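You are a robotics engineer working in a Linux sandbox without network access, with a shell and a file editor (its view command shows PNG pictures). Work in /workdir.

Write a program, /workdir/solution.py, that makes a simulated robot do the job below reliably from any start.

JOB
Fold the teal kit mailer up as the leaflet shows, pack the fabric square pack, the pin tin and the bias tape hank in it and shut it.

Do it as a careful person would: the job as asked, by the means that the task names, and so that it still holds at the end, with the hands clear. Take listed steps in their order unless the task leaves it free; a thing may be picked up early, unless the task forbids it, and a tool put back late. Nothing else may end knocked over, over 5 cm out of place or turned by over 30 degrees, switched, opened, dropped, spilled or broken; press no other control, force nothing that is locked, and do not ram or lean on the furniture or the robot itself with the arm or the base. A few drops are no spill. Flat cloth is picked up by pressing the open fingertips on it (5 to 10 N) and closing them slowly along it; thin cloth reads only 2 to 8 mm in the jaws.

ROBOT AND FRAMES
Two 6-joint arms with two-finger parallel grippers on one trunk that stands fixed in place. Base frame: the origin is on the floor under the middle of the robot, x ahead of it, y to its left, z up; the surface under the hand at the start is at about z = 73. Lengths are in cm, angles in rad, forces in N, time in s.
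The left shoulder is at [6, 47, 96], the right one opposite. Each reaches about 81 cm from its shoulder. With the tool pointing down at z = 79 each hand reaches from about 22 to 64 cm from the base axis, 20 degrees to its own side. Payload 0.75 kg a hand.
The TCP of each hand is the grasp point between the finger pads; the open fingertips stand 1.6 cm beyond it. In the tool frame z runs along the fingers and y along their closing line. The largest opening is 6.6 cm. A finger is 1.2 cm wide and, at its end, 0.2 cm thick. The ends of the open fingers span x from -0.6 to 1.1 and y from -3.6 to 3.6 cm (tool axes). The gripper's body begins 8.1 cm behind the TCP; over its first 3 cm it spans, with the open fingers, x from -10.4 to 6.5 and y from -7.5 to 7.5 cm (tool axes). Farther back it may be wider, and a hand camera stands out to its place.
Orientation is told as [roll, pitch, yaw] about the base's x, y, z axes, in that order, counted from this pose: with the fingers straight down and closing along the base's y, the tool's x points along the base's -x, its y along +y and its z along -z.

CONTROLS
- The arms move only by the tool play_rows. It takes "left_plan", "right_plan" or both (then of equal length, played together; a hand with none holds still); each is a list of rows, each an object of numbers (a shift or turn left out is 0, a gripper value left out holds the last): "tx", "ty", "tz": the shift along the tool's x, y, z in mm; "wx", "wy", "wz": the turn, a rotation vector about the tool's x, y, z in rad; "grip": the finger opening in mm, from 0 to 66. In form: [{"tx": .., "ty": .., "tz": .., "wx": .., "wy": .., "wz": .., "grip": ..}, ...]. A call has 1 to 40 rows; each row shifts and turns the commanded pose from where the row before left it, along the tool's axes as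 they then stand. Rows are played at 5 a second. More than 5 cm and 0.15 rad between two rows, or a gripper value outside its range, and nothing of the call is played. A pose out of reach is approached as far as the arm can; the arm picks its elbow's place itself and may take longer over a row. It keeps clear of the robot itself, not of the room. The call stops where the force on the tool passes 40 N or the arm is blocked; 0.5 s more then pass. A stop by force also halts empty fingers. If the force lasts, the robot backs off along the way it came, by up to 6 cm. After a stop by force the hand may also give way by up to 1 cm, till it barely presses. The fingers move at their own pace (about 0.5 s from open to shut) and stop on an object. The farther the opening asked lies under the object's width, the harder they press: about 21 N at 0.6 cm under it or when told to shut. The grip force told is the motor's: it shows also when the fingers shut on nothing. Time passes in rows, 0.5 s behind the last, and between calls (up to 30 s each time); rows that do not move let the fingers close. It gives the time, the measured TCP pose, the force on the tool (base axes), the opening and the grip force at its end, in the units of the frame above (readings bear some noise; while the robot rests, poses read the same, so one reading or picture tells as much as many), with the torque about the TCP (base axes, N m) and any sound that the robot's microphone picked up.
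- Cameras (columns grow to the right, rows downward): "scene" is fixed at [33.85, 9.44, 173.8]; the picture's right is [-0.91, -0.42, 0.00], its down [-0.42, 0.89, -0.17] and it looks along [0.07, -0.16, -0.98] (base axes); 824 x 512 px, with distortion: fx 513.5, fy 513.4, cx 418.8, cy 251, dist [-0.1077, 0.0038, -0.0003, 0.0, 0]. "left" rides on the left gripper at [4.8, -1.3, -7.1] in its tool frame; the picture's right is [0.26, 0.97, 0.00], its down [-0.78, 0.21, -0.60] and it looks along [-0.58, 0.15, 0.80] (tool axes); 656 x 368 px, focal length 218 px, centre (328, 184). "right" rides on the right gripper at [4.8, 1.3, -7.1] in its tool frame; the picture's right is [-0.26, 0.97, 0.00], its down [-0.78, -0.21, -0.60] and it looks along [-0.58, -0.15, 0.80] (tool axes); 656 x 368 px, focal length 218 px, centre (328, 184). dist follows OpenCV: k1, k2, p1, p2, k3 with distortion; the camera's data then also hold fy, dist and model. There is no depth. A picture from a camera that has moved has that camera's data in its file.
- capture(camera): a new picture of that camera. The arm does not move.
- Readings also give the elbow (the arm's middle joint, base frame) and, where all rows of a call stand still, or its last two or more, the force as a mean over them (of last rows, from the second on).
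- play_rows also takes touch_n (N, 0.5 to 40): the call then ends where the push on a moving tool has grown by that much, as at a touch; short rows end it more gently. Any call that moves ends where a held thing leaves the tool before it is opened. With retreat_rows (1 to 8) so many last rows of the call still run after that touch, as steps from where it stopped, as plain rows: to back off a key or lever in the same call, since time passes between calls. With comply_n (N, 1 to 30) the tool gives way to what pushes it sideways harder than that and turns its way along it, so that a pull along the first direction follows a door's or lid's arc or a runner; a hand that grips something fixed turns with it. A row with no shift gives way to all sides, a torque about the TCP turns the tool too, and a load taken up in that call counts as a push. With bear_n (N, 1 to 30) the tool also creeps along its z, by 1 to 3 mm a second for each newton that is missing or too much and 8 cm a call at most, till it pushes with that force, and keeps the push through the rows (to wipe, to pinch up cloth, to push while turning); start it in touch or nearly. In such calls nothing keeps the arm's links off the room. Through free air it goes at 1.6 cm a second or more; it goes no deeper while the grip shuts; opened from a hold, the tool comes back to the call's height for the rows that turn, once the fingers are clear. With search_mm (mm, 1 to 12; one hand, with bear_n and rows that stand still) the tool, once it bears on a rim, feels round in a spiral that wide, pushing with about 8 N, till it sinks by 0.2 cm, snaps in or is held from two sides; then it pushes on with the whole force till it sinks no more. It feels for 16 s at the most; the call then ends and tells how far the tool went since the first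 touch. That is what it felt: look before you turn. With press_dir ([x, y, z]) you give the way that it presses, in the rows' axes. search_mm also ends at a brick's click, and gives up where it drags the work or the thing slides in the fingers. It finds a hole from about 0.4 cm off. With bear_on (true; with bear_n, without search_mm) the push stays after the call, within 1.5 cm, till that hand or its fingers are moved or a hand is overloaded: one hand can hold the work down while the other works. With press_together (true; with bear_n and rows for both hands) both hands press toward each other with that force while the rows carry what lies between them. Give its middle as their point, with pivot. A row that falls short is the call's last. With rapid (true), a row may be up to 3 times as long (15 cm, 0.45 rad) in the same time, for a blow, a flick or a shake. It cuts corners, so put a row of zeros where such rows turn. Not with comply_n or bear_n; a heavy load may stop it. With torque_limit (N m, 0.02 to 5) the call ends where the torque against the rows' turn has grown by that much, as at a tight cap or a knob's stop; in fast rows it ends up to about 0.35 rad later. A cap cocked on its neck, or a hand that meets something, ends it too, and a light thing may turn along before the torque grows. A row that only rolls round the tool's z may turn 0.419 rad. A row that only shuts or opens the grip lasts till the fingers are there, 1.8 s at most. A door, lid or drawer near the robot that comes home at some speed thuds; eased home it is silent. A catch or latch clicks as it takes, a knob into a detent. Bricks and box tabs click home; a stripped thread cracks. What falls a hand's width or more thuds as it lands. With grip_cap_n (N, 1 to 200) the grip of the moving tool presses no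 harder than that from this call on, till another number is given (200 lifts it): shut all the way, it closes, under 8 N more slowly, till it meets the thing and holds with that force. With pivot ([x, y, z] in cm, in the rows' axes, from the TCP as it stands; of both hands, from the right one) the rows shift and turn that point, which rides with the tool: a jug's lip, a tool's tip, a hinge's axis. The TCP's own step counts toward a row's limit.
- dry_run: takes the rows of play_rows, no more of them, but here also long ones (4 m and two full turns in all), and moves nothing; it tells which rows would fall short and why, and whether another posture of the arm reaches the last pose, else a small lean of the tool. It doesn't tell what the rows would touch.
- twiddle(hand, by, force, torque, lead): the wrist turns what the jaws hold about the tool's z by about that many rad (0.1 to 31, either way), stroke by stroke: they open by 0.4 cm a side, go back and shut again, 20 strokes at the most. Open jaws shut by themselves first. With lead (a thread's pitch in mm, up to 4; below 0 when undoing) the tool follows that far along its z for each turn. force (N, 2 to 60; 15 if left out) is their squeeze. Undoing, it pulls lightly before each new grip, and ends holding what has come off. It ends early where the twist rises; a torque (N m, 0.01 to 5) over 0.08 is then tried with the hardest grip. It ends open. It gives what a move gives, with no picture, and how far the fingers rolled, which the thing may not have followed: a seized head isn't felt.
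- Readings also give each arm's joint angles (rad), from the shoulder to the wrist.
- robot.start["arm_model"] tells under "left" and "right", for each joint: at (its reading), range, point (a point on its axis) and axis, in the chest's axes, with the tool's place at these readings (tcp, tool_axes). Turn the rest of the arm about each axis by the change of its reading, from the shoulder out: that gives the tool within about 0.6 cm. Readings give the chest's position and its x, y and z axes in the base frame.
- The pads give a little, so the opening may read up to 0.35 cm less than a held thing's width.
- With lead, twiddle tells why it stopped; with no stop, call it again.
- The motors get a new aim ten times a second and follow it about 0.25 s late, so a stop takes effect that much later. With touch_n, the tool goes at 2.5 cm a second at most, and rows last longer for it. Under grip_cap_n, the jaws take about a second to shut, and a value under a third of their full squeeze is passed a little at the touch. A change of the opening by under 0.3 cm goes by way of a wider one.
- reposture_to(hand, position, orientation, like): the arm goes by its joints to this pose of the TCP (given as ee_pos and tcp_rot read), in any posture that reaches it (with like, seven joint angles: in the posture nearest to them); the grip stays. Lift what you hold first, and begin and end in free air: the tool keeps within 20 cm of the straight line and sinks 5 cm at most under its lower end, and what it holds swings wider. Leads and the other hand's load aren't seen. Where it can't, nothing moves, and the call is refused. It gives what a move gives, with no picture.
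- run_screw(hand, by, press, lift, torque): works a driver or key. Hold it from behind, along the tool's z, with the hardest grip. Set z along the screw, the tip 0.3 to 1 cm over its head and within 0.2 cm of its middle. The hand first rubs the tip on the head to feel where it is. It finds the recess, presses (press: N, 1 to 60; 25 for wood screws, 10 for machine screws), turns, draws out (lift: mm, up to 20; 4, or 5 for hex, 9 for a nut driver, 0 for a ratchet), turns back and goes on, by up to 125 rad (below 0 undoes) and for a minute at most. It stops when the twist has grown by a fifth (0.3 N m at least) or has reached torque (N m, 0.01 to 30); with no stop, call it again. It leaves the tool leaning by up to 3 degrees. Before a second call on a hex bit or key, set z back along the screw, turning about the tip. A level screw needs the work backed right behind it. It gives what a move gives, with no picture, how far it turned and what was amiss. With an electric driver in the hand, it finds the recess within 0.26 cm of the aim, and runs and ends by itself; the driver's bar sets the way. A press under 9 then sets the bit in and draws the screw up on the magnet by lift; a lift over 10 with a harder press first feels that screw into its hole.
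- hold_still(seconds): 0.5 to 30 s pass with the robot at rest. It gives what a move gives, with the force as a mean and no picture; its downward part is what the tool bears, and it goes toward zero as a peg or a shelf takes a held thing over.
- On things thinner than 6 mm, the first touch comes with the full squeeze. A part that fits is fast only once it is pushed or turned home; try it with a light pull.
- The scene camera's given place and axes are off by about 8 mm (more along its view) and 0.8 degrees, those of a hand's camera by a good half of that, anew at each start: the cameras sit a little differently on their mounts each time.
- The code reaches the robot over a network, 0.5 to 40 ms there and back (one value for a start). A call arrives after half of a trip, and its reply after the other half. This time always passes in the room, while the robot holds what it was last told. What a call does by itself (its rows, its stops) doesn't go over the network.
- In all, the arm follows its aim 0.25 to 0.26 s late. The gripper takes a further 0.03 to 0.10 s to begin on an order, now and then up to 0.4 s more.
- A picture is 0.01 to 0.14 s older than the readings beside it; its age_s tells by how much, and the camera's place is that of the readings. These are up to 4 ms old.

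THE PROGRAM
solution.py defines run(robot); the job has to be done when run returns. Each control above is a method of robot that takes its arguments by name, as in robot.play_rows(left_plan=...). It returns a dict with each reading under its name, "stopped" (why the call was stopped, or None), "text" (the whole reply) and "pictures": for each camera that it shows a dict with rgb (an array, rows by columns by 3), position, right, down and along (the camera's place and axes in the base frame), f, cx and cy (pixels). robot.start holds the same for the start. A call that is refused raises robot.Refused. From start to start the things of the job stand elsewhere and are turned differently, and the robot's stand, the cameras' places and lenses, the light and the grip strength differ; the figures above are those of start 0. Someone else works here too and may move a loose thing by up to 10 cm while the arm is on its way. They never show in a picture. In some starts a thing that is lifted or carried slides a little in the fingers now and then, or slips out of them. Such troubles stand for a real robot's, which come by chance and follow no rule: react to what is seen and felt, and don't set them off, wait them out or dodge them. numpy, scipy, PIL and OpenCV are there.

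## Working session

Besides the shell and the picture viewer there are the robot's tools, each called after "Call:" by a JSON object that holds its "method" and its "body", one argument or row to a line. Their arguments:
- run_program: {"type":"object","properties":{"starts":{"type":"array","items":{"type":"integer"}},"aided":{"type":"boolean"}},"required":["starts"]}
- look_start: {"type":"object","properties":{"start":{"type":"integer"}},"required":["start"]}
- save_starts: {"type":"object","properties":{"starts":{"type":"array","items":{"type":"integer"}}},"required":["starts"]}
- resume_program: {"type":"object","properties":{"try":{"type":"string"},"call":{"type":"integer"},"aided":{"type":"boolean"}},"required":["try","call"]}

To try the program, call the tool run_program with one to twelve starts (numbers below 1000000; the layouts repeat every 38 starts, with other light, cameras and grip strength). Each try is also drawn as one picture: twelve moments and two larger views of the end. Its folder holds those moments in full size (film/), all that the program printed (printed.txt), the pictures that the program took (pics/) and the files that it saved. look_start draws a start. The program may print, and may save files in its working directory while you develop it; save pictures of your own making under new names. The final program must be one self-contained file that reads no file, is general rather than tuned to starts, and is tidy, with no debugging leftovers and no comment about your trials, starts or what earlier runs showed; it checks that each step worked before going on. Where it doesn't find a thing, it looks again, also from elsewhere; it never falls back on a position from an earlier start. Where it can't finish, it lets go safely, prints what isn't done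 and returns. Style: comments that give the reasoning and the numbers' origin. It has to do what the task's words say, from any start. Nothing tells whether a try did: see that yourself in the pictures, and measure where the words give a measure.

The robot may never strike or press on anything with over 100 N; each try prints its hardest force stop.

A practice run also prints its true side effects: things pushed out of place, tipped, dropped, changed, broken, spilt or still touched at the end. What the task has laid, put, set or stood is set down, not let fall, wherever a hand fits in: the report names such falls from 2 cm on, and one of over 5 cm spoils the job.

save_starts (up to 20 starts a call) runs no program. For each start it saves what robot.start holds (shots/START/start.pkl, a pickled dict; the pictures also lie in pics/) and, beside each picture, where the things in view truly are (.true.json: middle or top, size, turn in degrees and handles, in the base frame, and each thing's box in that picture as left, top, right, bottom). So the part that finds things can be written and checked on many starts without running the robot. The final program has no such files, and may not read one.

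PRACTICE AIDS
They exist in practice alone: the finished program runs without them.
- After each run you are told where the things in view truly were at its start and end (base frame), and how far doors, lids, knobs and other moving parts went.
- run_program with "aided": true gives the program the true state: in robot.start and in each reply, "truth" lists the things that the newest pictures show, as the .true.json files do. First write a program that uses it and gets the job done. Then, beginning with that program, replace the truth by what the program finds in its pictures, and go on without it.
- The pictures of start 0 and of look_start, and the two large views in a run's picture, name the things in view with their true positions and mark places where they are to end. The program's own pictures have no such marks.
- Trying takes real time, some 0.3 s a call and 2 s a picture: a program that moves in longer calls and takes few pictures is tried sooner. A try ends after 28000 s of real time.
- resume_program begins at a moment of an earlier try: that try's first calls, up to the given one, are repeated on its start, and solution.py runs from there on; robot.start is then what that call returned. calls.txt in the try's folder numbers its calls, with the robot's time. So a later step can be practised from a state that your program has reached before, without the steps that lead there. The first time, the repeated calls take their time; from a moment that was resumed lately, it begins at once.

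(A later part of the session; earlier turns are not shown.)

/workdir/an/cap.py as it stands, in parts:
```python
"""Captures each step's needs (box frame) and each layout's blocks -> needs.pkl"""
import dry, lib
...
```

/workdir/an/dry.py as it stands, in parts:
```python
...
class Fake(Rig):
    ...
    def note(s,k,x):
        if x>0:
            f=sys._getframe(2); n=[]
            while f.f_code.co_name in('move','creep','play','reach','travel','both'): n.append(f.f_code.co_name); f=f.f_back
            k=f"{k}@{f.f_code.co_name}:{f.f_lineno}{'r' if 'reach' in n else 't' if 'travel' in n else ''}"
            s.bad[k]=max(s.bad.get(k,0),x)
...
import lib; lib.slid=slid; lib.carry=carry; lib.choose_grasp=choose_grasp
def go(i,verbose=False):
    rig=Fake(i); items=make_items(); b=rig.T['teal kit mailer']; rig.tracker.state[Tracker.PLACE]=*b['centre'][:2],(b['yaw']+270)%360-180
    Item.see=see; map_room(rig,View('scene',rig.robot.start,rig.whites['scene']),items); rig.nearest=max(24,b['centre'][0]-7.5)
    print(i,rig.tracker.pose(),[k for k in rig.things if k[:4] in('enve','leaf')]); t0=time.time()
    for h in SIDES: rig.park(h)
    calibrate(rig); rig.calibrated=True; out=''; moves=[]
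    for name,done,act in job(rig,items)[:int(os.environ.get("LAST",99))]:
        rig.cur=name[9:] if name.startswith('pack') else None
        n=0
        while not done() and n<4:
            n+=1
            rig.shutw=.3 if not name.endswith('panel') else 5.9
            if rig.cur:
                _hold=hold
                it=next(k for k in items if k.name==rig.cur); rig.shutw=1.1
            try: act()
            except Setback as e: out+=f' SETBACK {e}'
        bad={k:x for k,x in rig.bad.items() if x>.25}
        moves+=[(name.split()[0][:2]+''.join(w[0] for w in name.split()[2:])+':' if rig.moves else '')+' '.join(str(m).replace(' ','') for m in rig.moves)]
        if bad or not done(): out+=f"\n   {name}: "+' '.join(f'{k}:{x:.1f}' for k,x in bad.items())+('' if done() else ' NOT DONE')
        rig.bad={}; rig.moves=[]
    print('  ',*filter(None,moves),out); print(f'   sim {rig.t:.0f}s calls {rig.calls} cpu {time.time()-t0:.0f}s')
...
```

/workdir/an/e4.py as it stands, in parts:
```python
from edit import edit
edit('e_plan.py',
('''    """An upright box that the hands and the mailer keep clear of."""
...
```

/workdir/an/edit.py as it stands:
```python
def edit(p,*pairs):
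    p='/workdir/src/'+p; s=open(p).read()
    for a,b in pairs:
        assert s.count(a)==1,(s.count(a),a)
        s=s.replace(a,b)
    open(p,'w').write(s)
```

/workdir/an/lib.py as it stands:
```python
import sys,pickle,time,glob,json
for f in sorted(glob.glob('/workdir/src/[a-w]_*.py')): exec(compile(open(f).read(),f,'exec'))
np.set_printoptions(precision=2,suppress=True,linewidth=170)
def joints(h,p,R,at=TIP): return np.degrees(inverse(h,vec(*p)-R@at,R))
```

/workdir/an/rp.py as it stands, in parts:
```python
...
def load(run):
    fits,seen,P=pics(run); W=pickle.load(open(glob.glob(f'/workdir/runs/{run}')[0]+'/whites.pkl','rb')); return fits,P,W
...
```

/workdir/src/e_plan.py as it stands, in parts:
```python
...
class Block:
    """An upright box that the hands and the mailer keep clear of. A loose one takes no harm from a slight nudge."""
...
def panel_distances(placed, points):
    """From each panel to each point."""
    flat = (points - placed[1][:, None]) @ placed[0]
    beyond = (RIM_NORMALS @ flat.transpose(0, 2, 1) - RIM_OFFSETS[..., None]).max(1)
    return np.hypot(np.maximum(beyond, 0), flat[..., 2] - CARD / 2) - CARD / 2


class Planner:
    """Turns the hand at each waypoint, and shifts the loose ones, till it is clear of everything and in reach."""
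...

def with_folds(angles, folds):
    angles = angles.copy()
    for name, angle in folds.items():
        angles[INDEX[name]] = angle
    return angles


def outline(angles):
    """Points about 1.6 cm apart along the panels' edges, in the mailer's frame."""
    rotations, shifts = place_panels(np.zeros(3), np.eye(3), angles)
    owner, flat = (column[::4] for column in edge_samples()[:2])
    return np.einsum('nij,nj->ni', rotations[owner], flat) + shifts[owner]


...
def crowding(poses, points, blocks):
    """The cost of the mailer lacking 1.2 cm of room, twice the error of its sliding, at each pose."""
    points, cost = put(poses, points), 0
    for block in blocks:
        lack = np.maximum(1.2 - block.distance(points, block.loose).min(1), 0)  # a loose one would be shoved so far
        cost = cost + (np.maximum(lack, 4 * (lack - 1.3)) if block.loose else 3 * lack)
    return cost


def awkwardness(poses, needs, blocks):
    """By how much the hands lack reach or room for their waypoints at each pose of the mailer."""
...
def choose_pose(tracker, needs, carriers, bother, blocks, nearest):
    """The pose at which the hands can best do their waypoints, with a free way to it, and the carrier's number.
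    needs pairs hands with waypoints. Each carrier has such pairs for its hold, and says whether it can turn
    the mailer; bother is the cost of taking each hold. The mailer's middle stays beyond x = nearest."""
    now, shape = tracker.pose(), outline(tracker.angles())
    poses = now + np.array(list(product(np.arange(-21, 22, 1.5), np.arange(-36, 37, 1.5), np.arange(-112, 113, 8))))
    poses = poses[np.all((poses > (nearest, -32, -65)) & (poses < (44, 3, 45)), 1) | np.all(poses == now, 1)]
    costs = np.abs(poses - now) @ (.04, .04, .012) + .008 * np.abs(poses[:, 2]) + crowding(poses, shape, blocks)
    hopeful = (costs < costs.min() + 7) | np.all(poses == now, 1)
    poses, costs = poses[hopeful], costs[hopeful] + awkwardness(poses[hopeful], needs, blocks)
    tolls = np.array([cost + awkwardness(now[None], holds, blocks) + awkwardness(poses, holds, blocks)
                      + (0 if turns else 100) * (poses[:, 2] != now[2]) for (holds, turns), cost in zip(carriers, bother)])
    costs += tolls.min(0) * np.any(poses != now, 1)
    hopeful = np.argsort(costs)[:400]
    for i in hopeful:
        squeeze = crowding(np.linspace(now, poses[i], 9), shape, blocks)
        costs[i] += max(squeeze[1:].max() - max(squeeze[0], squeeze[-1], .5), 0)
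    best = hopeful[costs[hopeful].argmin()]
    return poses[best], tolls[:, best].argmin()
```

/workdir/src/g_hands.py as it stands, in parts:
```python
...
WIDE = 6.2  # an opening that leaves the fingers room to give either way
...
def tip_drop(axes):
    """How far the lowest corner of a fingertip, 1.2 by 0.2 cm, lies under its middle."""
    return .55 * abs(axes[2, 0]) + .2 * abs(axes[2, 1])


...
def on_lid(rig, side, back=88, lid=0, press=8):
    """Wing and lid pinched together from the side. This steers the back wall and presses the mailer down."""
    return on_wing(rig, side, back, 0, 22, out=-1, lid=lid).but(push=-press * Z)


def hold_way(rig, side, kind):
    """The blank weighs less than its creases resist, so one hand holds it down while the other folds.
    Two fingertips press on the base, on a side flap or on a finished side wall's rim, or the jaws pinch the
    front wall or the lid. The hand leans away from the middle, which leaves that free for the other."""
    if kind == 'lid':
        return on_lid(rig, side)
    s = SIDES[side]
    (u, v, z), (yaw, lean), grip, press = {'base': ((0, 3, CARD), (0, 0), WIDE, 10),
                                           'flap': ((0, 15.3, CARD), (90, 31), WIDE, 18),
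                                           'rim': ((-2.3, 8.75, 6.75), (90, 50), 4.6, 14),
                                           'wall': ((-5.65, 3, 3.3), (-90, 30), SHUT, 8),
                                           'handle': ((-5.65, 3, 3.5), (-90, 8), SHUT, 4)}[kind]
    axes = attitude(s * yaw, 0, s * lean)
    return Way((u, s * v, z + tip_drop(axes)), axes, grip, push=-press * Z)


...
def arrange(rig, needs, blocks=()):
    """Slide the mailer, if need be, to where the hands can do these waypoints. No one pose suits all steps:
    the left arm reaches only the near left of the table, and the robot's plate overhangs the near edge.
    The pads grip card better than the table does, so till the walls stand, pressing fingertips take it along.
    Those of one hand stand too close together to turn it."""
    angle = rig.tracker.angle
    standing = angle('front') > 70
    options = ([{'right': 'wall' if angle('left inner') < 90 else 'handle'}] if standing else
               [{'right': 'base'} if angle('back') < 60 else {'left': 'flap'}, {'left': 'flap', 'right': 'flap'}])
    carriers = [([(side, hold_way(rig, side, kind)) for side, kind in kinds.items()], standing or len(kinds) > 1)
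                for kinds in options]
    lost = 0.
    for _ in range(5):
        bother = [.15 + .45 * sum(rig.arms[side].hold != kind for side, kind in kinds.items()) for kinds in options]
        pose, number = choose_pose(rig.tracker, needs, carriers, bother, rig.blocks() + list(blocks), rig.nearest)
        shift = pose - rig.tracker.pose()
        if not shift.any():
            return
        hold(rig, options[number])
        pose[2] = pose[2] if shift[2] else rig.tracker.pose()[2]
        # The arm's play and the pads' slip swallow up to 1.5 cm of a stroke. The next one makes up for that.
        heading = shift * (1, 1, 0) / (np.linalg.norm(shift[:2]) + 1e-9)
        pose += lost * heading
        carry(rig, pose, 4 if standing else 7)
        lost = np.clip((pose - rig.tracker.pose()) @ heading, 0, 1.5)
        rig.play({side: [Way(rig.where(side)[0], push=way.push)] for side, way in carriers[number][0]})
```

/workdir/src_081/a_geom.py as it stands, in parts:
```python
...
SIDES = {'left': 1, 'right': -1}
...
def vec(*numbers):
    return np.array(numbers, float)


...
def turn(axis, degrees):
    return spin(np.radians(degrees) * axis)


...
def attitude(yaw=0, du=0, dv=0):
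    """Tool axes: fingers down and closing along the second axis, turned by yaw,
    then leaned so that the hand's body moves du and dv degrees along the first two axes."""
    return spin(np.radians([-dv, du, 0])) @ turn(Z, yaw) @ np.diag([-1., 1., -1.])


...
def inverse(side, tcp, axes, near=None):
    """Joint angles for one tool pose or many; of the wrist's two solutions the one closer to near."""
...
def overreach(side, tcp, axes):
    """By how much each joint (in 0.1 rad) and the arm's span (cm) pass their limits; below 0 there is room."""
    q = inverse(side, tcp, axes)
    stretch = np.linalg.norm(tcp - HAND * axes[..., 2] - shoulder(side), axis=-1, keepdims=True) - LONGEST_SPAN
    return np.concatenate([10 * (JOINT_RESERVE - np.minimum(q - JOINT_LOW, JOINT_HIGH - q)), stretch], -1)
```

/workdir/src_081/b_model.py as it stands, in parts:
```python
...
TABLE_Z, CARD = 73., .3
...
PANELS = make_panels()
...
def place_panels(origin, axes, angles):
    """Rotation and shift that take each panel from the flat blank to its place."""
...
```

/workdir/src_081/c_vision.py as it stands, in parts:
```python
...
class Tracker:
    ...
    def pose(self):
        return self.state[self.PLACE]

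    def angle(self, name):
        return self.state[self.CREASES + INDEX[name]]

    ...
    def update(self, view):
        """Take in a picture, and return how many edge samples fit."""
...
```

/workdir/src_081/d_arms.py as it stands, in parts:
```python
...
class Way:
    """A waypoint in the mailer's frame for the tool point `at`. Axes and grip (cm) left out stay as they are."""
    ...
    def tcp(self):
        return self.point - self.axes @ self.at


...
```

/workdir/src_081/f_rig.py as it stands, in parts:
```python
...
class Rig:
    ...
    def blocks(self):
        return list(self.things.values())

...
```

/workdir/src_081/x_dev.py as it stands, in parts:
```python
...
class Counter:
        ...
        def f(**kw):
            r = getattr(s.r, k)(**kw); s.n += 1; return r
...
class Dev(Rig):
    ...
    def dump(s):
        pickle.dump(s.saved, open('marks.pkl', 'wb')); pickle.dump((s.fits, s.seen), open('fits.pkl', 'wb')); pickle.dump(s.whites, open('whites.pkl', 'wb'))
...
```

View /workdir/tmp/a.png

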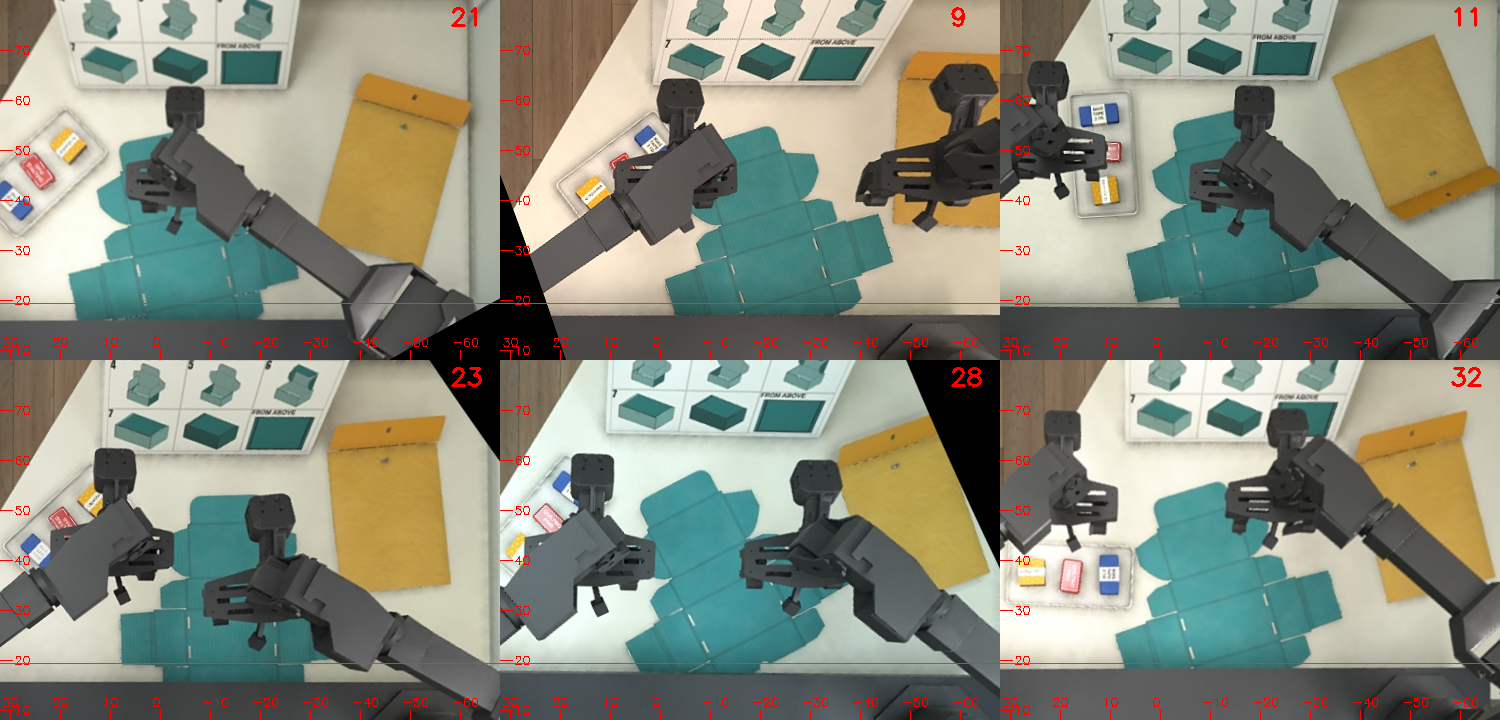

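```bash
cd /workdir/an && cat > th.py <<'EOF'
"""Which two-hand holds can turn the blank from the start pose to yaw 2?"""
from lib import *
CAP,L=pickle.load(open('needs.pkl','rb'))
def mk(d): b=Block((0,0,0),(0,0,0)); b.__dict__.update(d); return b
def H(side,u,v,d,lean=31):
    s=SIDES[side]; axes=turn(Z,s*d)@attitude(s*90,0,s*lean); return side,Way((u,s*v,CARD+tip_drop(axes)),axes,WIDE)
C={f'{side[0]}{n}{d:+d}/{lean}':H(side,u,v,d,lean) for side in SIDES for n,(u,v) in {'F':(0,15.3),'f':(0,13),'C':(17.5,5),'c':(15.5,6),'B':(8.8,10)}.items() for d in (-25,0,25) for lean in (15,31,42)}
shape=outline(np.zeros(len(PANELS))); T={}
for i in range(38):
    now,things,nearest=L[i]; blocks=[mk(d) for d in things.values()]
    poses=np.array([(now[0]+dx,now[1]+dy,2) for dx in (0,1.5,3) for dy in (-3,-1.5,0,1.5,3)])
    poses=poses[np.argsort(crowding(poses,shape,blocks)+.04*np.abs(poses-now)[:,:2].sum(1))[:1]]
    T[i]={k:max(awkwardness(now[None],[h],blocks)[0],awkwardness(poses,[h],blocks)[0]) for k,h in C.items()}
print(' '*9,' '.join(f'{i%10}' for i in T))
for k in C: print(f'{k:9s}',' '.join(str(min(9,int(T[i][k]+.5))).replace('0','.') for i in T), sum(T[i][k]<.6 for i in T))
EOF
python th.py | awk 'NR==1 || $NF>14'
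```

```text
          0 1 2 3 4 5 6 7 8 9 0 1 2 3 4 5 6 7 8 9 0 1 2 3 4 5 6 7 8 9 0 1 2 3 4 5 6 7
lF-25/15  . . 9 9 . . 3 6 . 9 3 9 . . . 1 . . . . 1 9 . 2 3 . 9 . 9 . 9 9 9 . . 9 . 9 20
lF-25/31  . . 9 7 . . . 6 . 9 . 6 . . . . . . . . . 9 . . 2 . 9 . 9 . 9 4 9 . . 9 . 9 24
lF+0/15   . . 4 9 . . 8 1 . 9 7 9 . . . . . . . 3 4 9 . 7 7 . 5 . 9 . 9 5 9 . . 9 . 9 20
lF+0/31   . . . 9 1 . 8 . 3 9 8 9 . . . . . . . 3 4 9 . 7 9 5 1 1 9 . 9 . 9 . . 9 3 9 17
lf-25/15  1 . 9 6 . . 3 9 . 9 2 7 . . 2 6 . . . . . 9 . 2 5 . 9 . 9 . 9 9 9 . . 7 . 9 18
lf-25/31  2 . 9 5 . . . 9 . 9 . 4 . . . 2 . . . . . 9 . . . . 9 . 9 . 9 9 9 . . 8 . 9 23
lf+0/15   . . 9 9 . . 7 3 . 9 7 9 . . . 1 . . . 3 4 9 . 6 6 . 9 . 9 . 9 9 9 . . 9 . 9 18
lf+0/31   . . 2 9 1 . 8 . 2 9 7 9 . . . . . . . 3 4 9 . 7 8 4 2 1 9 . 9 1 9 . . 9 2 9 16
lB+0/31   9 1 9 . 4 5 . 9 . 1 . . 9 2 9 9 . 2 . . . 3 . . 9 . 9 . 8 4 9 9 3 . 1 5 . 1 15
rF-25/15  . . 1 . 9 . 5 . . . 6 . . . . . . . . 3 9 . 5 . . . 9 . . . 6 . . . . . . . 29
rF-25/31  . 2 2 . 9 1 2 2 . . 3 1 . . . 2 . . . 2 7 2 5 2 2 1 9 . 2 . 6 . 2 . . . . . 18
rF+0/15   2 2 5 . 9 3 9 1 . 3 9 1 . 1 . . . 4 . 8 9 4 9 2 . . 9 1 . . 9 . 3 . . . . . 18
rF+0/31   . 3 8 . 9 4 9 . . 3 9 1 . . . . . 2 . 9 9 3 9 2 . . 9 . 2 . 9 . 3 . . 2 . . 19
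rF+0/42   . 9 9 . 9 5 9 6 . 3 9 9 . . . . . 3 . 9 9 9 9 2 4 . 9 . 9 . 9 . 9 . . 9 . . 17
rF+25/31  . 9 9 2 9 9 9 . . 9 9 3 . 2 . . 1 9 . 9 9 9 9 9 . . 9 7 2 . 9 . 9 . . . . 8 15
rF+25/42  1 9 9 3 9 9 9 . . 9 9 5 . 4 . . . 9 . 9 9 9 9 9 . . 9 9 9 . 9 . 9 . . . . 9 15
rf-25/15  . . . . 9 . 5 . . . 5 . . . . . . . . 3 8 . 3 . . . 9 . . . 3 . . . . . . . 30
rf-25/31  . 2 1 . 7 . 2 2 . . 2 . . . . 1 . . . 1 5 2 2 2 2 . 9 . 1 . 3 1 2 . . . . . 21
rf-25/42  1 9 9 5 6 6 . 9 6 . 1 4 . . . 9 . . . 9 3 9 2 9 9 8 9 . 9 . 9 9 9 . . . . . 15
rf+0/15   1 2 3 . 9 3 9 1 . 4 9 1 . 1 . . . 3 . 7 9 4 7 2 . . 9 1 1 . 8 . 3 . . . . 1 17
rf+0/31   . 2 6 . 9 2 9 . . 3 9 . . . . . . . . 8 9 4 9 2 . . 9 . 2 . 9 . 3 . . 1 . . 22
rf+0/42   . 9 9 . 9 3 9 5 . 3 9 5 . . . . . 1 . 9 9 9 9 2 1 . 9 . 9 . 9 . 8 . . 9 . . 17
rf+25/42  . 9 9 4 9 9 9 . . 9 9 6 . 3 . . . 9 . 9 9 9 9 9 . . 9 9 9 . 9 . 9 . . . . 9 16
rC-25/15  . . . . . . . 3 . . . . 1 . . . 1 . . . . . . . . . . . . . . . . . . 3 . . 35
rC-25/31  2 . . . . . . 6 . . . . 3 . 1 3 2 2 . . . . . 1 . . 2 . 2 2 2 . . . 1 9 . . 24
rC+0/15   . . . . . . . . . . . . . . . . . . . . . . . . . . . . . . . . . . . . . . 38
rC+0/31   2 . . . . . . 2 . . . . . . . 1 . 2 . . . . . 2 2 . . . . 2 2 . . . 2 1 . . 28
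rC+0/42   9 . . . . . . 9 . . . . . . 7 9 . 9 . . . . . 9 9 . . 2 4 9 9 7 . 5 9 2 . 9 22
rC+25/15  . . . . . . . . . . . . . . . . . . . . . . . . . . 1 . . . . . . . . . . . 37
rC+25/31  1 . 1 . 3 2 3 2 . . 3 . . . . 2 . 4 . 2 3 1 8 1 . . 1 1 . . . . . . . . . . 23
rC+25/42  5 . . . . . 1 9 . . . . . . . 9 . 7 . . . . 1 9 3 . . . . . 1 . . . 1 . . . 28
rc-25/15  . . . . . . . . . . . . . . . . . . . . . . . . . . . . . . . . . . . . . . 38
rc-25/31  2 . . . . . . 2 . . . . . . . . . 2 . . . . . 2 1 . 1 . . 2 2 . . . 1 6 . . 28
rc-25/42  9 . 3 . . . . 9 . . . 1 2 . 3 6 1 9 4 1 4 . 6 9 9 . 9 . 7 9 9 9 . 5 9 9 . 7 15
rc+0/15   . . . . . . . . . . . . . . . . . . . . . . . . . . . . . . . . . . . . . . 38
rc+0/31   2 . . . . . . 2 . . . . . . 1 2 . 2 . . . . . 2 2 . . . . 2 2 . . . 2 . . . 28
rc+0/42   9 3 1 1 . . . 9 . . . . . . 9 9 . 9 . 1 . . . 9 9 1 . 4 5 9 9 8 2 8 9 . . 9 17
rc+25/15  . . . . 1 . . . . . . . . . . . . . . . . . . . . . 3 . . . . . . . . . . . 37
rc+25/31  2 . 1 . 3 3 5 1 . . 3 . 1 . . 1 . 5 1 2 3 2 9 2 . . 1 2 . . . . . . . . . . 21
rc+25/42  8 1 . . . . . 8 . . . . . . . 9 . . . . . . . 9 6 . . . . . 5 . . . . . . . 31
rB-25/15  . . . . . . . . . . . . . . . . . . . . . . . . . . . . . . . . . . . . . . 38
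rB-25/31  2 1 . . . . . 2 . . . . . . 2 2 . 2 . . . . . 2 2 . . . 1 1 2 2 . 2 2 . . 1 24
rB+0/15   . . . . 1 . . . . . . . . . . . . . . . . . . . . . 2 . . . . . . . . . . . 36
rB+0/31   1 2 . . . . . 2 . . . . . . . 2 . . . . . 1 1 2 2 . . . 1 . 2 1 1 . . . . . 26
rB+0/42   9 9 8 5 . 3 . 9 5 . . 1 . . . 9 . . . 9 . 9 . 9 9 6 1 . 9 . 9 9 9 . . . . 2 18
rB+25/15  . 2 3 . 6 3 1 . . 1 3 . . 1 . . . 1 . 3 4 . 3 1 . . 8 . . . 4 . 1 . . . . 1 21
rB+25/31  3 2 . . . 1 5 2 . . 1 . 3 . . . 2 4 2 1 . 4 5 1 . . 3 3 . . . . . . . . . . 22
rB+25/42  . 9 . . . . . 9 . . . . . . . . . . . 1 . 7 3 2 . . 5 . . . 1 . 2 . . . . . 29
```

```bash
cd /workdir/an && cat > th.py <<'EOF'
"""Which two-hand holds can turn the blank from the start pose to yaw 2?"""
from lib import *
CAP,L=pickle.load(open('needs.pkl','rb'))
def mk(d): b=Block((0,0,0),(0,0,0)); b.__dict__.update(d); return b
flat=place_panels(np.zeros(3),np.eye(3),np.zeros(len(PANELS)))
C={}
for u,v in [(-2,14),(0,15.3),(2,15),(2,19),(4,12),(4.3,17.5),(0,19),(6,11),(8.8,10),(17.5,5),(18,9)]:
  for yaw in range(-150,181,30):
    for lean in (0,15,31,42):
     for sg in (1,-1):
      if lean==0 and sg<0: continue
      axes=turn(Z,yaw)@attitude(0,sg*lean); w=Way((u,v,CARD+tip_drop(axes)),axes,WIDE)
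      tips=np.array([w.point*[1,1,0]+k*3.2*axes[:,1]+.15*Z+d for k in(1,-1) for d in (.8*X,-.8*X,.8*Y,-.8*Y)])
      if panel_distances(flat,tips).min(0).max()<.1: C[u,v,yaw,sg*lean]=('left',w)
print(len(C))
shape=outline(np.zeros(len(PANELS))); T={}
for i in range(38):
    now,things,nearest=L[i]; blocks=[mk(d) for d in things.values()]
    poses=np.array([(now[0]+dx,now[1]+dy,2) for dx in (0,1.5,3) for dy in (-3,-1.5,0,1.5,3)])
    poses=poses[np.argsort(crowding(poses,shape,blocks)+.04*np.abs(poses-now)[:,:2].sum(1))[:1]]
    T[i]=[awkwardness(np.vstack([now,poses]),[h],blocks).max() for k,h in C.items()]
M=np.array([T[i] for i in range(38)]).T; keys=list(C); pickle.dump((keys,M),open('th.pkl','wb'))
best=np.full(38,9.); print(' '*22,' '.join(f'{i%10}' for i in T))
for _ in range(5):
    k=np.minimum(M,best).sum(1).argmin(); best=np.minimum(best,M[k]); print(f'{str(keys[k]):22s}',' '.join(str(min(9,int(x+.5))).replace('0','.') for x in M[k]))
print(' '*22,' '.join(str(min(9,int(x+.5))).replace('0','.') for x in M.min(0)))
for i in (9,3,28,35,32,11,37,21): print(i,[(keys[k],M[k,i].round(1).item()) for k in M[:,i].argsort()[:5]])
EOF
time python th.py
```

```text
714
                       0 1 2 3 4 5 6 7 8 9 0 1 2 3 4 5 6 7 8 9 0 1 2 3 4 5 6 7 8 9 0 1 2 3 4 5 6 7
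(4.3, 17.5, 0, -15)    . . 9 . . . . 3 . 9 . . . . . 3 . . . . . 5 . . 3 . 9 . 9 . 9 9 9 . . 2 . 2
(2, 19, -30, -31)      3 1 . 9 4 3 9 . . 9 9 9 4 . . . 4 7 4 5 6 9 9 9 9 2 1 3 9 1 . . 9 . 2 9 2 9
(4, 12, -120, -42)     9 1 9 . 7 8 . 9 . 1 . . 9 3 8 9 . 4 . . . . 2 . 6 . 9 . 3 5 9 9 . . 2 . . 1
(0, 15.3, 150, -15)    9 9 9 9 9 9 . 9 9 9 . . 9 9 9 9 . 3 . . 1 . 6 . 9 1 9 . . 9 9 9 1 9 8 2 9 9
(0, 15.3, -120, -42)   3 . 9 4 . . . 9 . 9 . 3 1 . . 1 . . . . . 9 . . . . 9 . 9 . 9 5 9 . . 9 . 7
                       . . . . . . . . . 1 . . . . . . . . . . . . . . . . 1 . . . . . . . . . . .
9 [((4, 12, -120, -42), 0.6), ((4, 12, 60, 42), 0.6), ((2, 19, -150, -42), 0.8), ((4, 12, 60, 31), 1.0), ((4, 12, -120, -31), 1.2)]
3 [((0, 19, 30, 31), 0.0), ((4.3, 17.5, 0, -15), 0.0), ((4.3, 17.5, 0, 0), 0.0), ((0, 19, -150, -31), 0.0), ((0, 19, -150, -42), 0.0)]
28 [((18, 9, 150, 42), 0.0), ((4.3, 17.5, 0, 15), 0.0), ((4.3, 17.5, 180, -15), 0.0), ((6, 11, -120, -15), 0.0), ((4, 12, 0, 0), 0.0)]
35 [((4.3, 17.5, 0, 0), 0.0), ((0, 19, 150, -15), 0.0), ((2, 19, -150, -42), 0.0), ((4, 12, -90, -15), 0.0), ((8.8, 10, -30, -31), 0.0)]
32 [((4.3, 17.5, 180, -15), 0.0), ((4.3, 17.5, 0, 15), 0.0), ((6, 11, 60, 15), 0.0), ((6, 11, 60, 31), 0.0), ((2, 15, -150, -31), 0.0)]
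11 [((18, 9, 150, 42), 0.0), ((-2, 14, -150, -42), 0.0), ((-2, 14, 150, -15), 0.0), ((-2, 14, 180, -15), 0.0), ((0, 15.3, -150, -42), 0.0)]
37 [((2, 19, 30, 31), 0.0), ((2, 19, -150, -31), 0.0), ((6, 11, -90, -31), 0.0), ((0, 19, 30, 31), 0.0), ((6, 11, 90, 31), 0.2)]
21 [((18, 9, 90, 0), 0.0), ((18, 9, 180, 31), 0.0), ((18, 9, 180, 15), 0.0), ((-2, 14, 0, 31), 0.0), ((-2, 14, 0, 42), 0.0)]
real	0m9.601s
user	0m9.724s
sys	0m0.067s
```

```bash
cd /workdir/an && cat > th.py <<'EOF'
from lib import *
CAP,L=pickle.load(open('needs.pkl','rb'))
def mk(d): b=Block((0,0,0),(0,0,0)); b.__dict__.update(d); return b
C={}
for v in (12,15,18.5):
  for yaw in range(-60,121,30):
    for lean in (-30,-15,0,15,30,42):
      axes=turn(Z,yaw)@attitude(0,lean); C[v,yaw,lean]=('left',Way((2,v,CARD+tip_drop(axes)),axes,5))
shape=outline(np.zeros(len(PANELS))); T={}
for i in range(38):
    now,things,nearest=L[i]; blocks=[mk(d) for d in things.values()]
    T[i]=[awkwardness(np.array([now,(*now[:2],2)]),[h],blocks).max()+.003*abs(k[1]-90)+.005*abs(k[2]-25) for k,h in C.items()]
M=np.array([T[i] for i in range(38)]).T; keys=list(C)
for i in range(38): k=M[:,i].argmin(); print(i,L[i][0],keys[k],M[k,i].round(1),[round(M[[j for j,kk in enumerate(keys) if kk[0]==v],i].min().item(),1) for v in (12,15,18.5)])
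EOF
time python th.py
```

```text
0 [ 37. -14. -15.] (12, 90, 30) 0.0 [0.0, 0.0, 0.0]
1 [ 29.2 -19.2  -5. ] (12, 90, 30) 0.0 [0.0, 0.0, 0.1]
2 [ 31.8 -23.8 -16. ] (18.5, 90, 30) 0.0 [0.6, 0.1, 0.0]
3 [ 29.4 -20.9  15. ] (12, 60, 30) 0.1 [0.1, 0.1, 0.2]
4 [ 29.  -16.6 -16. ] (12, 90, 30) 0.0 [0.0, 0.0, 0.1]
5 [ 31.8 -16.3 -13. ] (12, 90, 30) 0.0 [0.0, 0.0, 0.0]
6 [26.8 -5.5 -4. ] (12, 60, 30) 0.1 [0.1, 0.1, 0.1]
7 [ 38.2 -17.  -15. ] (18.5, 90, 30) 0.0 [0.6, 0.5, 0.0]
8 [ 32.2 -17.1  10. ] (12, 90, 15) 0.0 [0.1, 0.1, 0.1]
9 [ 26.6 -24.   17. ] (18.5, 30, 30) 2.6 [6.1, 4.9, 2.6]
10 [ 26.9 -12.   -5. ] (12, 60, 30) 0.1 [0.1, 0.1, 0.1]
11 [ 28.8 -15.6  13. ] (12, 60, 30) 0.1 [0.1, 0.1, 0.2]
12 [ 38.2 -12.3 -12. ] (12, 90, 30) 0.0 [0.0, 0.0, 0.0]
13 [ 31.9 -18.2  -6. ] (12, 90, 30) 0.0 [0.0, 0.0, 0.0]
14 [ 38.6 -18.4   1. ] (12, 90, 30) 0.0 [0.0, 0.0, 0.0]
15 [ 39.4 -20.1   5. ] (12, 90, 30) 0.0 [0.0, 0.0, 0.0]
16 [33.5 -4.7  3. ] (12, 90, 30) 0.0 [0.0, 0.0, 0.0]
17 [ 33.5 -10.6 -16. ] (12, 90, 30) 0.0 [0.0, 0.0, 0.0]
18 [32.2 -9.1 -2. ] (12, 90, 30) 0.0 [0.0, 0.0, 0.0]
19 [ 28.  -14.3  -6. ] (12, 90, 15) 0.0 [0.1, 0.1, 0.1]
20 [ 27.7 -15.2 -10. ] (12, 90, 15) 0.0 [0.1, 0.1, 0.1]
21 [26.5 -5.3 12. ] (12, 30, 30) 0.2 [0.2, 0.2, 0.2]
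22 [ 31.7  -7.5 -20. ] (12, 90, 30) 0.0 [0.0, 0.0, 0.0]
23 [ 27.  -15.4   2. ] (12, 60, 30) 0.1 [0.1, 0.1, 0.1]
24 [ 31.9 -24.2  18. ] (18.5, 60, 30) 0.1 [1.9, 0.6, 0.1]
25 [ 32.8 -15.3  13. ] (12, 90, 15) 0.0 [0.1, 0.1, 0.1]
26 [ 29.1 -23.5 -23. ] (18.5, 90, 30) 1.1 [1.3, 1.1, 1.1]
27 [29.3 -9.2 -2. ] (12, 90, 15) 0.0 [0.1, 0.1, 0.1]
28 [ 29.2 -15.3  28. ] (18.5, 0, 30) 0.3 [0.3, 0.4, 0.3]
29 [ 33.6 -18.4  -5. ] (12, 90, 30) 0.0 [0.0, 0.0, 0.0]
30 [ 32.  -27.4 -22. ] (18.5, -30, -30) 1.7 [4.4, 6.2, 1.7]
31 [ 38.9 -23.2   1. ] (15, 90, 30) 0.0 [1.8, 0.0, 0.0]
32 [ 26.8 -14.7  17. ] (12, 30, 30) 0.2 [0.2, 0.2, 0.3]
33 [ 32.3 -17.3  -1. ] (12, 90, 30) 0.0 [0.0, 0.0, 0.0]
34 [ 36.7 -13.9  -3. ] (12, 90, 30) 0.0 [0.0, 0.0, 0.0]
35 [ 33.  -15.5  30. ] (12, 60, 30) 0.1 [0.1, 0.2, 0.3]
36 [ 32.3 -18.3  12. ] (12, 90, 15) 0.0 [0.1, 0.1, 0.1]
37 [ 27.7 -20.2  13. ] (18.5, 30, 30) 0.2 [0.3, 0.2, 0.2]
real	0m2.395s
user	0m2.407s
sys	0m0.077s
```

```bash
cd /workdir/an && cat > e2.py <<'EOF'
from edit import edit
edit('e_plan.py',
("(np.maximum(lack, 4 * (lack - 1.3)) if block.loose else 3 * lack)","(np.maximum(.6 * lack, 2.5 * (lack - 1.7)) if block.loose else 3 * lack)"),
('''    poses = now + np.array(list(product(np.arange(-21, 22, 1.5), np.arange(-36, 37, 1.5), np.arange(-112, 113, 8))))
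    poses = poses[np.all((poses > (nearest, -32, -65)) & (poses < (44, 3, 45)), 1) | np.all(poses == now, 1)]
    costs = np.abs(poses - now) @ (.04, .04, .012) + .008 * np.abs(poses[:, 2]) + crowding(poses, shape, blocks)
''','''    poses = np.array(list(product(now[0] + np.arange(-21, 22, 1.5), now[1] + np.arange(-36, 37, 1.5),
                                  (now[2], *range(SQUARE - 64, 45, 8)))))
    poses = poses[np.all((poses[:, :2] > (nearest, -32)) & (poses[:, :2] < (44, 3)), 1) | np.all(poses == now, 1)]
    # Till the walls stand it is hard to turn, and only a blank that lies square suits all the steps up to there.
    askew = np.maximum(np.abs(poses[:, 2] - SQUARE) - 4, 0) * (.008 if tracker.angle('front') > 70 else .2)
    costs = np.abs(poses - now) @ (.04, .04, .012) + askew + crowding(poses, shape, blocks)
'''),
("def with_folds(angles, folds):","SQUARE = 2  # the blank's yaw at which both hands best reach its flaps past the robot's plate\n\n\ndef with_folds(angles, folds):"))
edit('g_hands.py',
('''def hold_way(rig, side, kind):''','''def at_helm(rig):
    """The left hand's hold for turning the flat blank: on its flap, in reach and clear of the plate till it lies square."""
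    poses = np.array([rig.tracker.pose(), (*rig.tracker.pose()[:2], SQUARE)])
    attitudes = [turn(Z, yaw) @ attitude(0, 30) for yaw in (90, 60, 120, 30, 0)]
    ways = [Way((2, v, CARD + tip_drop(axes)), axes, 5, push=-10 * Z) for axes in attitudes for v in (13, 18.5)]
    return min(ways, key=lambda way: awkwardness(poses, [('left', way)], rig.blocks()).max())


def hold_way(rig, side, kind):'''),
('''    Two fingertips press on the base, on a side flap or on a finished side wall's rim, or the jaws pinch the
    front wall or the lid. The hand leans away from the middle, which leaves that free for the other."""
    if kind == 'lid':
        return on_lid(rig, side)
''','''    Two fingertips press on the base, the flat lid, a side flap or a finished side wall's rim, or the jaws pinch
    the front wall or the lid. The hand leans away from the middle, which leaves that free for the other."""
    if kind in ('lid', 'helm'):
        return on_lid(rig, side) if kind == 'lid' else at_helm(rig)
'''),
('''                                           'flap': (''','''                                           'flat lid': ((17.5, 4, CARD), (90, 15), WIDE, 10),
                                           'flap': ('''),
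('''    options = ([{'right': 'wall' if angle('left inner') < 90 else 'handle'}] if standing else
               [{'right': 'base'} if angle('back') < 60 else {'left': 'flap'}, {'left': 'flap', 'right': 'flap'}])
''','''    if standing:
        options = [{'right': 'wall' if angle('left inner') < 90 else 'handle'}]
    elif max(angle('left inner'), angle('back')) < 10:
        options = [{'right': 'base'}, {'left': 'helm', 'right': 'flat lid'}]
    else:
        options = [{'right': 'base'} if angle('back') < 60 else {'left': 'flap'}, {'left': 'flap', 'right': 'flap'}]
'''))
EOF
python e2.py && python - <<'EOF'
s=open('dry.py').read()
s=s.replace("def go(i,verbose=False):","""if os.environ.get('FAST'):
    _rf=Planner.refine; Planner.refine=lambda s,ways: ways if any(w.loose for w in ways) else _rf(s,ways)
def go(i,verbose=False):""")
s=s.replace("            k=f\"{k}@{f.f_code.co_name}","            if 'reach' in n and os.environ.get('FAST'): return\n            k=f\"{k}@{f.f_code.co_name}")
open('dry.py','w').write(s)
EOF
export FAST=1 LAST=8; (timeout 570 python dry.py 21 9 11 23 28 30 22 26 1 27 6 > d1.txt 2>&1 & timeout 570 python dry.py 32 3 4 17 35 37 2 24 10 19 20 > d2.txt 2>&1; wait; cat d1.txt d2.txt | sed "s/ \['envelope 0', 'leaflet', 'leaflet top'\]//" | grep -v "^   sim")
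```

```text
21 [26.5 -5.3 12. ]
   lilip:2[28,-13,-6] libw:[28,-5,-6] lifp:[40,-8,-6] 
   lift the left inner panel: rj2@lift:64:0.9 rj2@lift:65:0.9 rj5@lift:78:0.5
9 [ 26.6 -24.   17. ]
   lilip:2[30,-21,2] lifp:[39,-21,2] 
11 [ 28.8 -15.6  13. ]
   lilip:2[30,-20,2] libw:[30,-14,2] lifp:[39,-17,2] 
23 [ 27.  -15.4   2. ]
   lilip:[27,-11,2] libw:[28,-6,2] lifp:[39,-11,2] 
   lift the left inner panel: rcam-plat@lift:64:0.4 rcam-plat@lift:65:0.4 rcam-plat@lift:69:0.3 rcam-plat@lift:71:0.3 rcam-plat@lift:78:0.3
28 [ 29.2 -15.3  28. ]
   lilip:2[31,-15,10] lirwp:[28,-15,10] libw:[31,-8,10] lifp:[38,-12,10] 
30 [ 32.  -27.4 -22. ]
   lilip:2[32,-30,2] libw:[30,-24,2] lifp:[40,-24,2] 
   lift the left inner panel: lj6@carry:146:1.2
22 [ 31.7  -7.5 -20. ]
   lilip:2[35,-16,2] lirwp:[32,-18,2] libw:[33,-9,2] lifp:[39,-10,2] 
26 [ 29.1 -23.5 -23. ]
   lilip:2[32,-31,2] libw:[31,-24,2] lifp:[40,-24,2] 
1 [ 29.2 -19.2  -5. ]
   lilip:2[29,-21,2] lifp:[40,-21,2] [43,-21,2] stbwu:[43,-22,2] 
   lift the front panel: slide-tray@arrange:179:0.5
27 [29.3 -9.2 -2. ]
   lilip:2[29,-20,2] lirwp:[29,-17,2] libw:[29,-5,2] lifp:[38,-9,2] 
6 [26.8 -5.5 -4. ]
   lilip:2[30,-13,2] lirwp:[30,-16,2] libw:[30,-4,2] lifp:[39,-12,2] 
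32 [ 26.8 -14.7  17. ]
   lilip:2[28,-18,2] [30,-19,2] libw:[30,-16,2] lifp:[39,-16,2] 
3 [ 29.4 -20.9  15. ]
   lilip:2[31,-19,10] lifp:[38,-19,10] 
4 [ 29.  -16.6 -16. ]
   lilip:2[32,-21,2] lifp:[40,-21,2] 
17 [ 33.5 -10.6 -16. ]
   lilip:2[34,-17,10] lirwp:[28,-15,10] libw:[32,-3,10] lifp:[38,-15,10] stfwu:2[38,-15,2] 
35 [ 33.  -15.5  30. ]
   lilip:2[36,-17,10] lirwp:[30,-17,10] libw:[34,-20,10] lifp:2[39,-20,2] 
37 [ 27.7 -20.2  13. ]
   lilip:2[29,-22,2] libw:[29,-20,2] lifp:[40,-20,2] 
2 [ 31.8 -23.8 -16. ]
   lilip:2[35,-24,2] lifp:[39,-24,2] 
24 [ 31.9 -24.2  18. ]
   lilip:2[33,-18,10] lirwp:[30,-18,10] libw:[33,-23,10] lifp:2[39,-23,2] 
10 [ 26.9 -12.   -5. ]
   lilip:2[31,-14,10] lirwp:[30,-16,10] libw:[31,-18,10] lifp:[39,-18,10] stfwu:2[39,-18,2] 
19 [ 28.  -14.3  -6. ]
   lilip:2[32,-17,10] lirip:[31,-16,10] lirwp:[30,-17,10] libw:[32,-19,10] lifp:[38,-17,10] 
20 [ 27.7 -15.2 -10. ]
   lilip:2[31,-20,2] libw:[31,-14,2] lifp:[40,-14,2] 
```

```bash
cd /workdir/an && cat > t1.py <<'EOF'
from lib import *
for pose in [(32,-27.4,-22),(32,-27.4,2),(32,-30,2),(29,-23.5,-23),(32,-31,2),(29,-15,28),(31,-15,2)]:
    B=turn(Z,pose[2]); o=vec(*pose[:2],73); print(pose)
    for yaw in (120,90,60,30,0):
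        axes=turn(Z,yaw)@attitude(0,30); w=Way((2,18.5,.5),axes,5)
        print('  ',yaw,inverse('left',o+B@w.tcp(),B@axes),overreach('left',o+B@w.tcp(),B@axes).max().round(1))
EOF
python t1.py
```

```text
(32, -27.4, -22)
   120 [-0.96  1.14  0.81 -0.34  0.74 -2.46] 0.5
   90 [-0.89  1.44  0.21 -0.48  1.26 -1.98] 4.2
   60 [-0.87  1.43  0.21 -0.52  1.53 -1.5 ] 8.0
   30 [-0.89  1.43  0.21 -0.45  1.78 -1.06] 13.5
   0 [-0.94  1.42  0.21 -0.29  1.95 -0.61] 17.6
(32, -27.4, 2)
   120 [-1.14  0.9   1.32  0.16  0.41  2.89] -0.3
   90 [-1.03  0.93  1.25 -0.49  0.55 -2.27] -1.6
   60 [-0.96  1.08  0.93 -0.58  0.96 -1.74] -0.1
   30 [-0.94  1.44  0.21 -0.52  1.55 -1.47] 4.2
   0 [-0.96  1.43  0.21 -0.44  1.78 -1.03] 8.3
(32, -30, 2)
   120 [-1.16  0.97  1.16  0.15  0.49  2.88] -0.4
   90 [-1.05  1.01  1.09 -0.42  0.61 -2.37] -0.8
   60 [-0.98  1.2   0.7  -0.53  1.05 -1.84] 1.1
   30 [-0.96  1.43  0.21 -0.52  1.54 -1.49] 5.0
   0 [-0.99  1.43  0.21 -0.45  1.78 -1.05] 10.4
(29, -23.5, -23)
   120 [-0.95  0.96  1.19 -0.46  0.57 -2.31] -1.3
   90 [-0.88  1.12  0.86 -0.56  0.98 -1.77] 0.3
   60 [-0.86  1.43  0.21 -0.52  1.54 -1.48] 4.2
   30 [-0.89  1.43  0.21 -0.45  1.78 -1.04] 9.0
   0 [-0.95  1.43  0.21 -0.28  1.95 -0.59] 13.1
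(32, -31, 2)
   120 [-1.17  1.01  1.09  0.15  0.53  2.88] -0.4
   90 [-1.06  1.04  1.02 -0.39  0.64 -2.41] -0.5
   60 [-0.99  1.26  0.57 -0.51  1.1  -1.88] 1.7
   30 [-0.97  1.43  0.21 -0.52  1.53 -1.5 ] 5.8
   0 [-0.99  1.43  0.21 -0.45  1.77 -1.06] 11.3
(29, -15, 28)
   120 [-1.4   0.63  1.91  1.05  0.44  1.36] -0.9
   90 [-1.27  0.58  2.03  1.43  0.09  1.55] 2.6
   60 [-1.12  0.6   2.   -1.26  0.25 -1.46] 1.0
   30 [-1.01  0.67  1.82 -0.91  0.61 -1.28] -2.6
   0 [-0.99  0.8   1.54 -0.65  0.97 -1.06] -2.9
(31, -15, 2)
   120 [-1.03  0.64  1.9   0.1   0.08  3.02] 2.7
   90 [-0.89  0.67  1.82 -0.97  0.37 -1.63] -0.2
   60 [-0.82  0.77  1.6  -0.77  0.75 -1.33] -3.2
   30 [-0.81  0.92  1.27 -0.57  1.13 -1.07] -1.7
   0 [-0.86  1.11  0.87 -0.4   1.51 -0.79] 0.2
```

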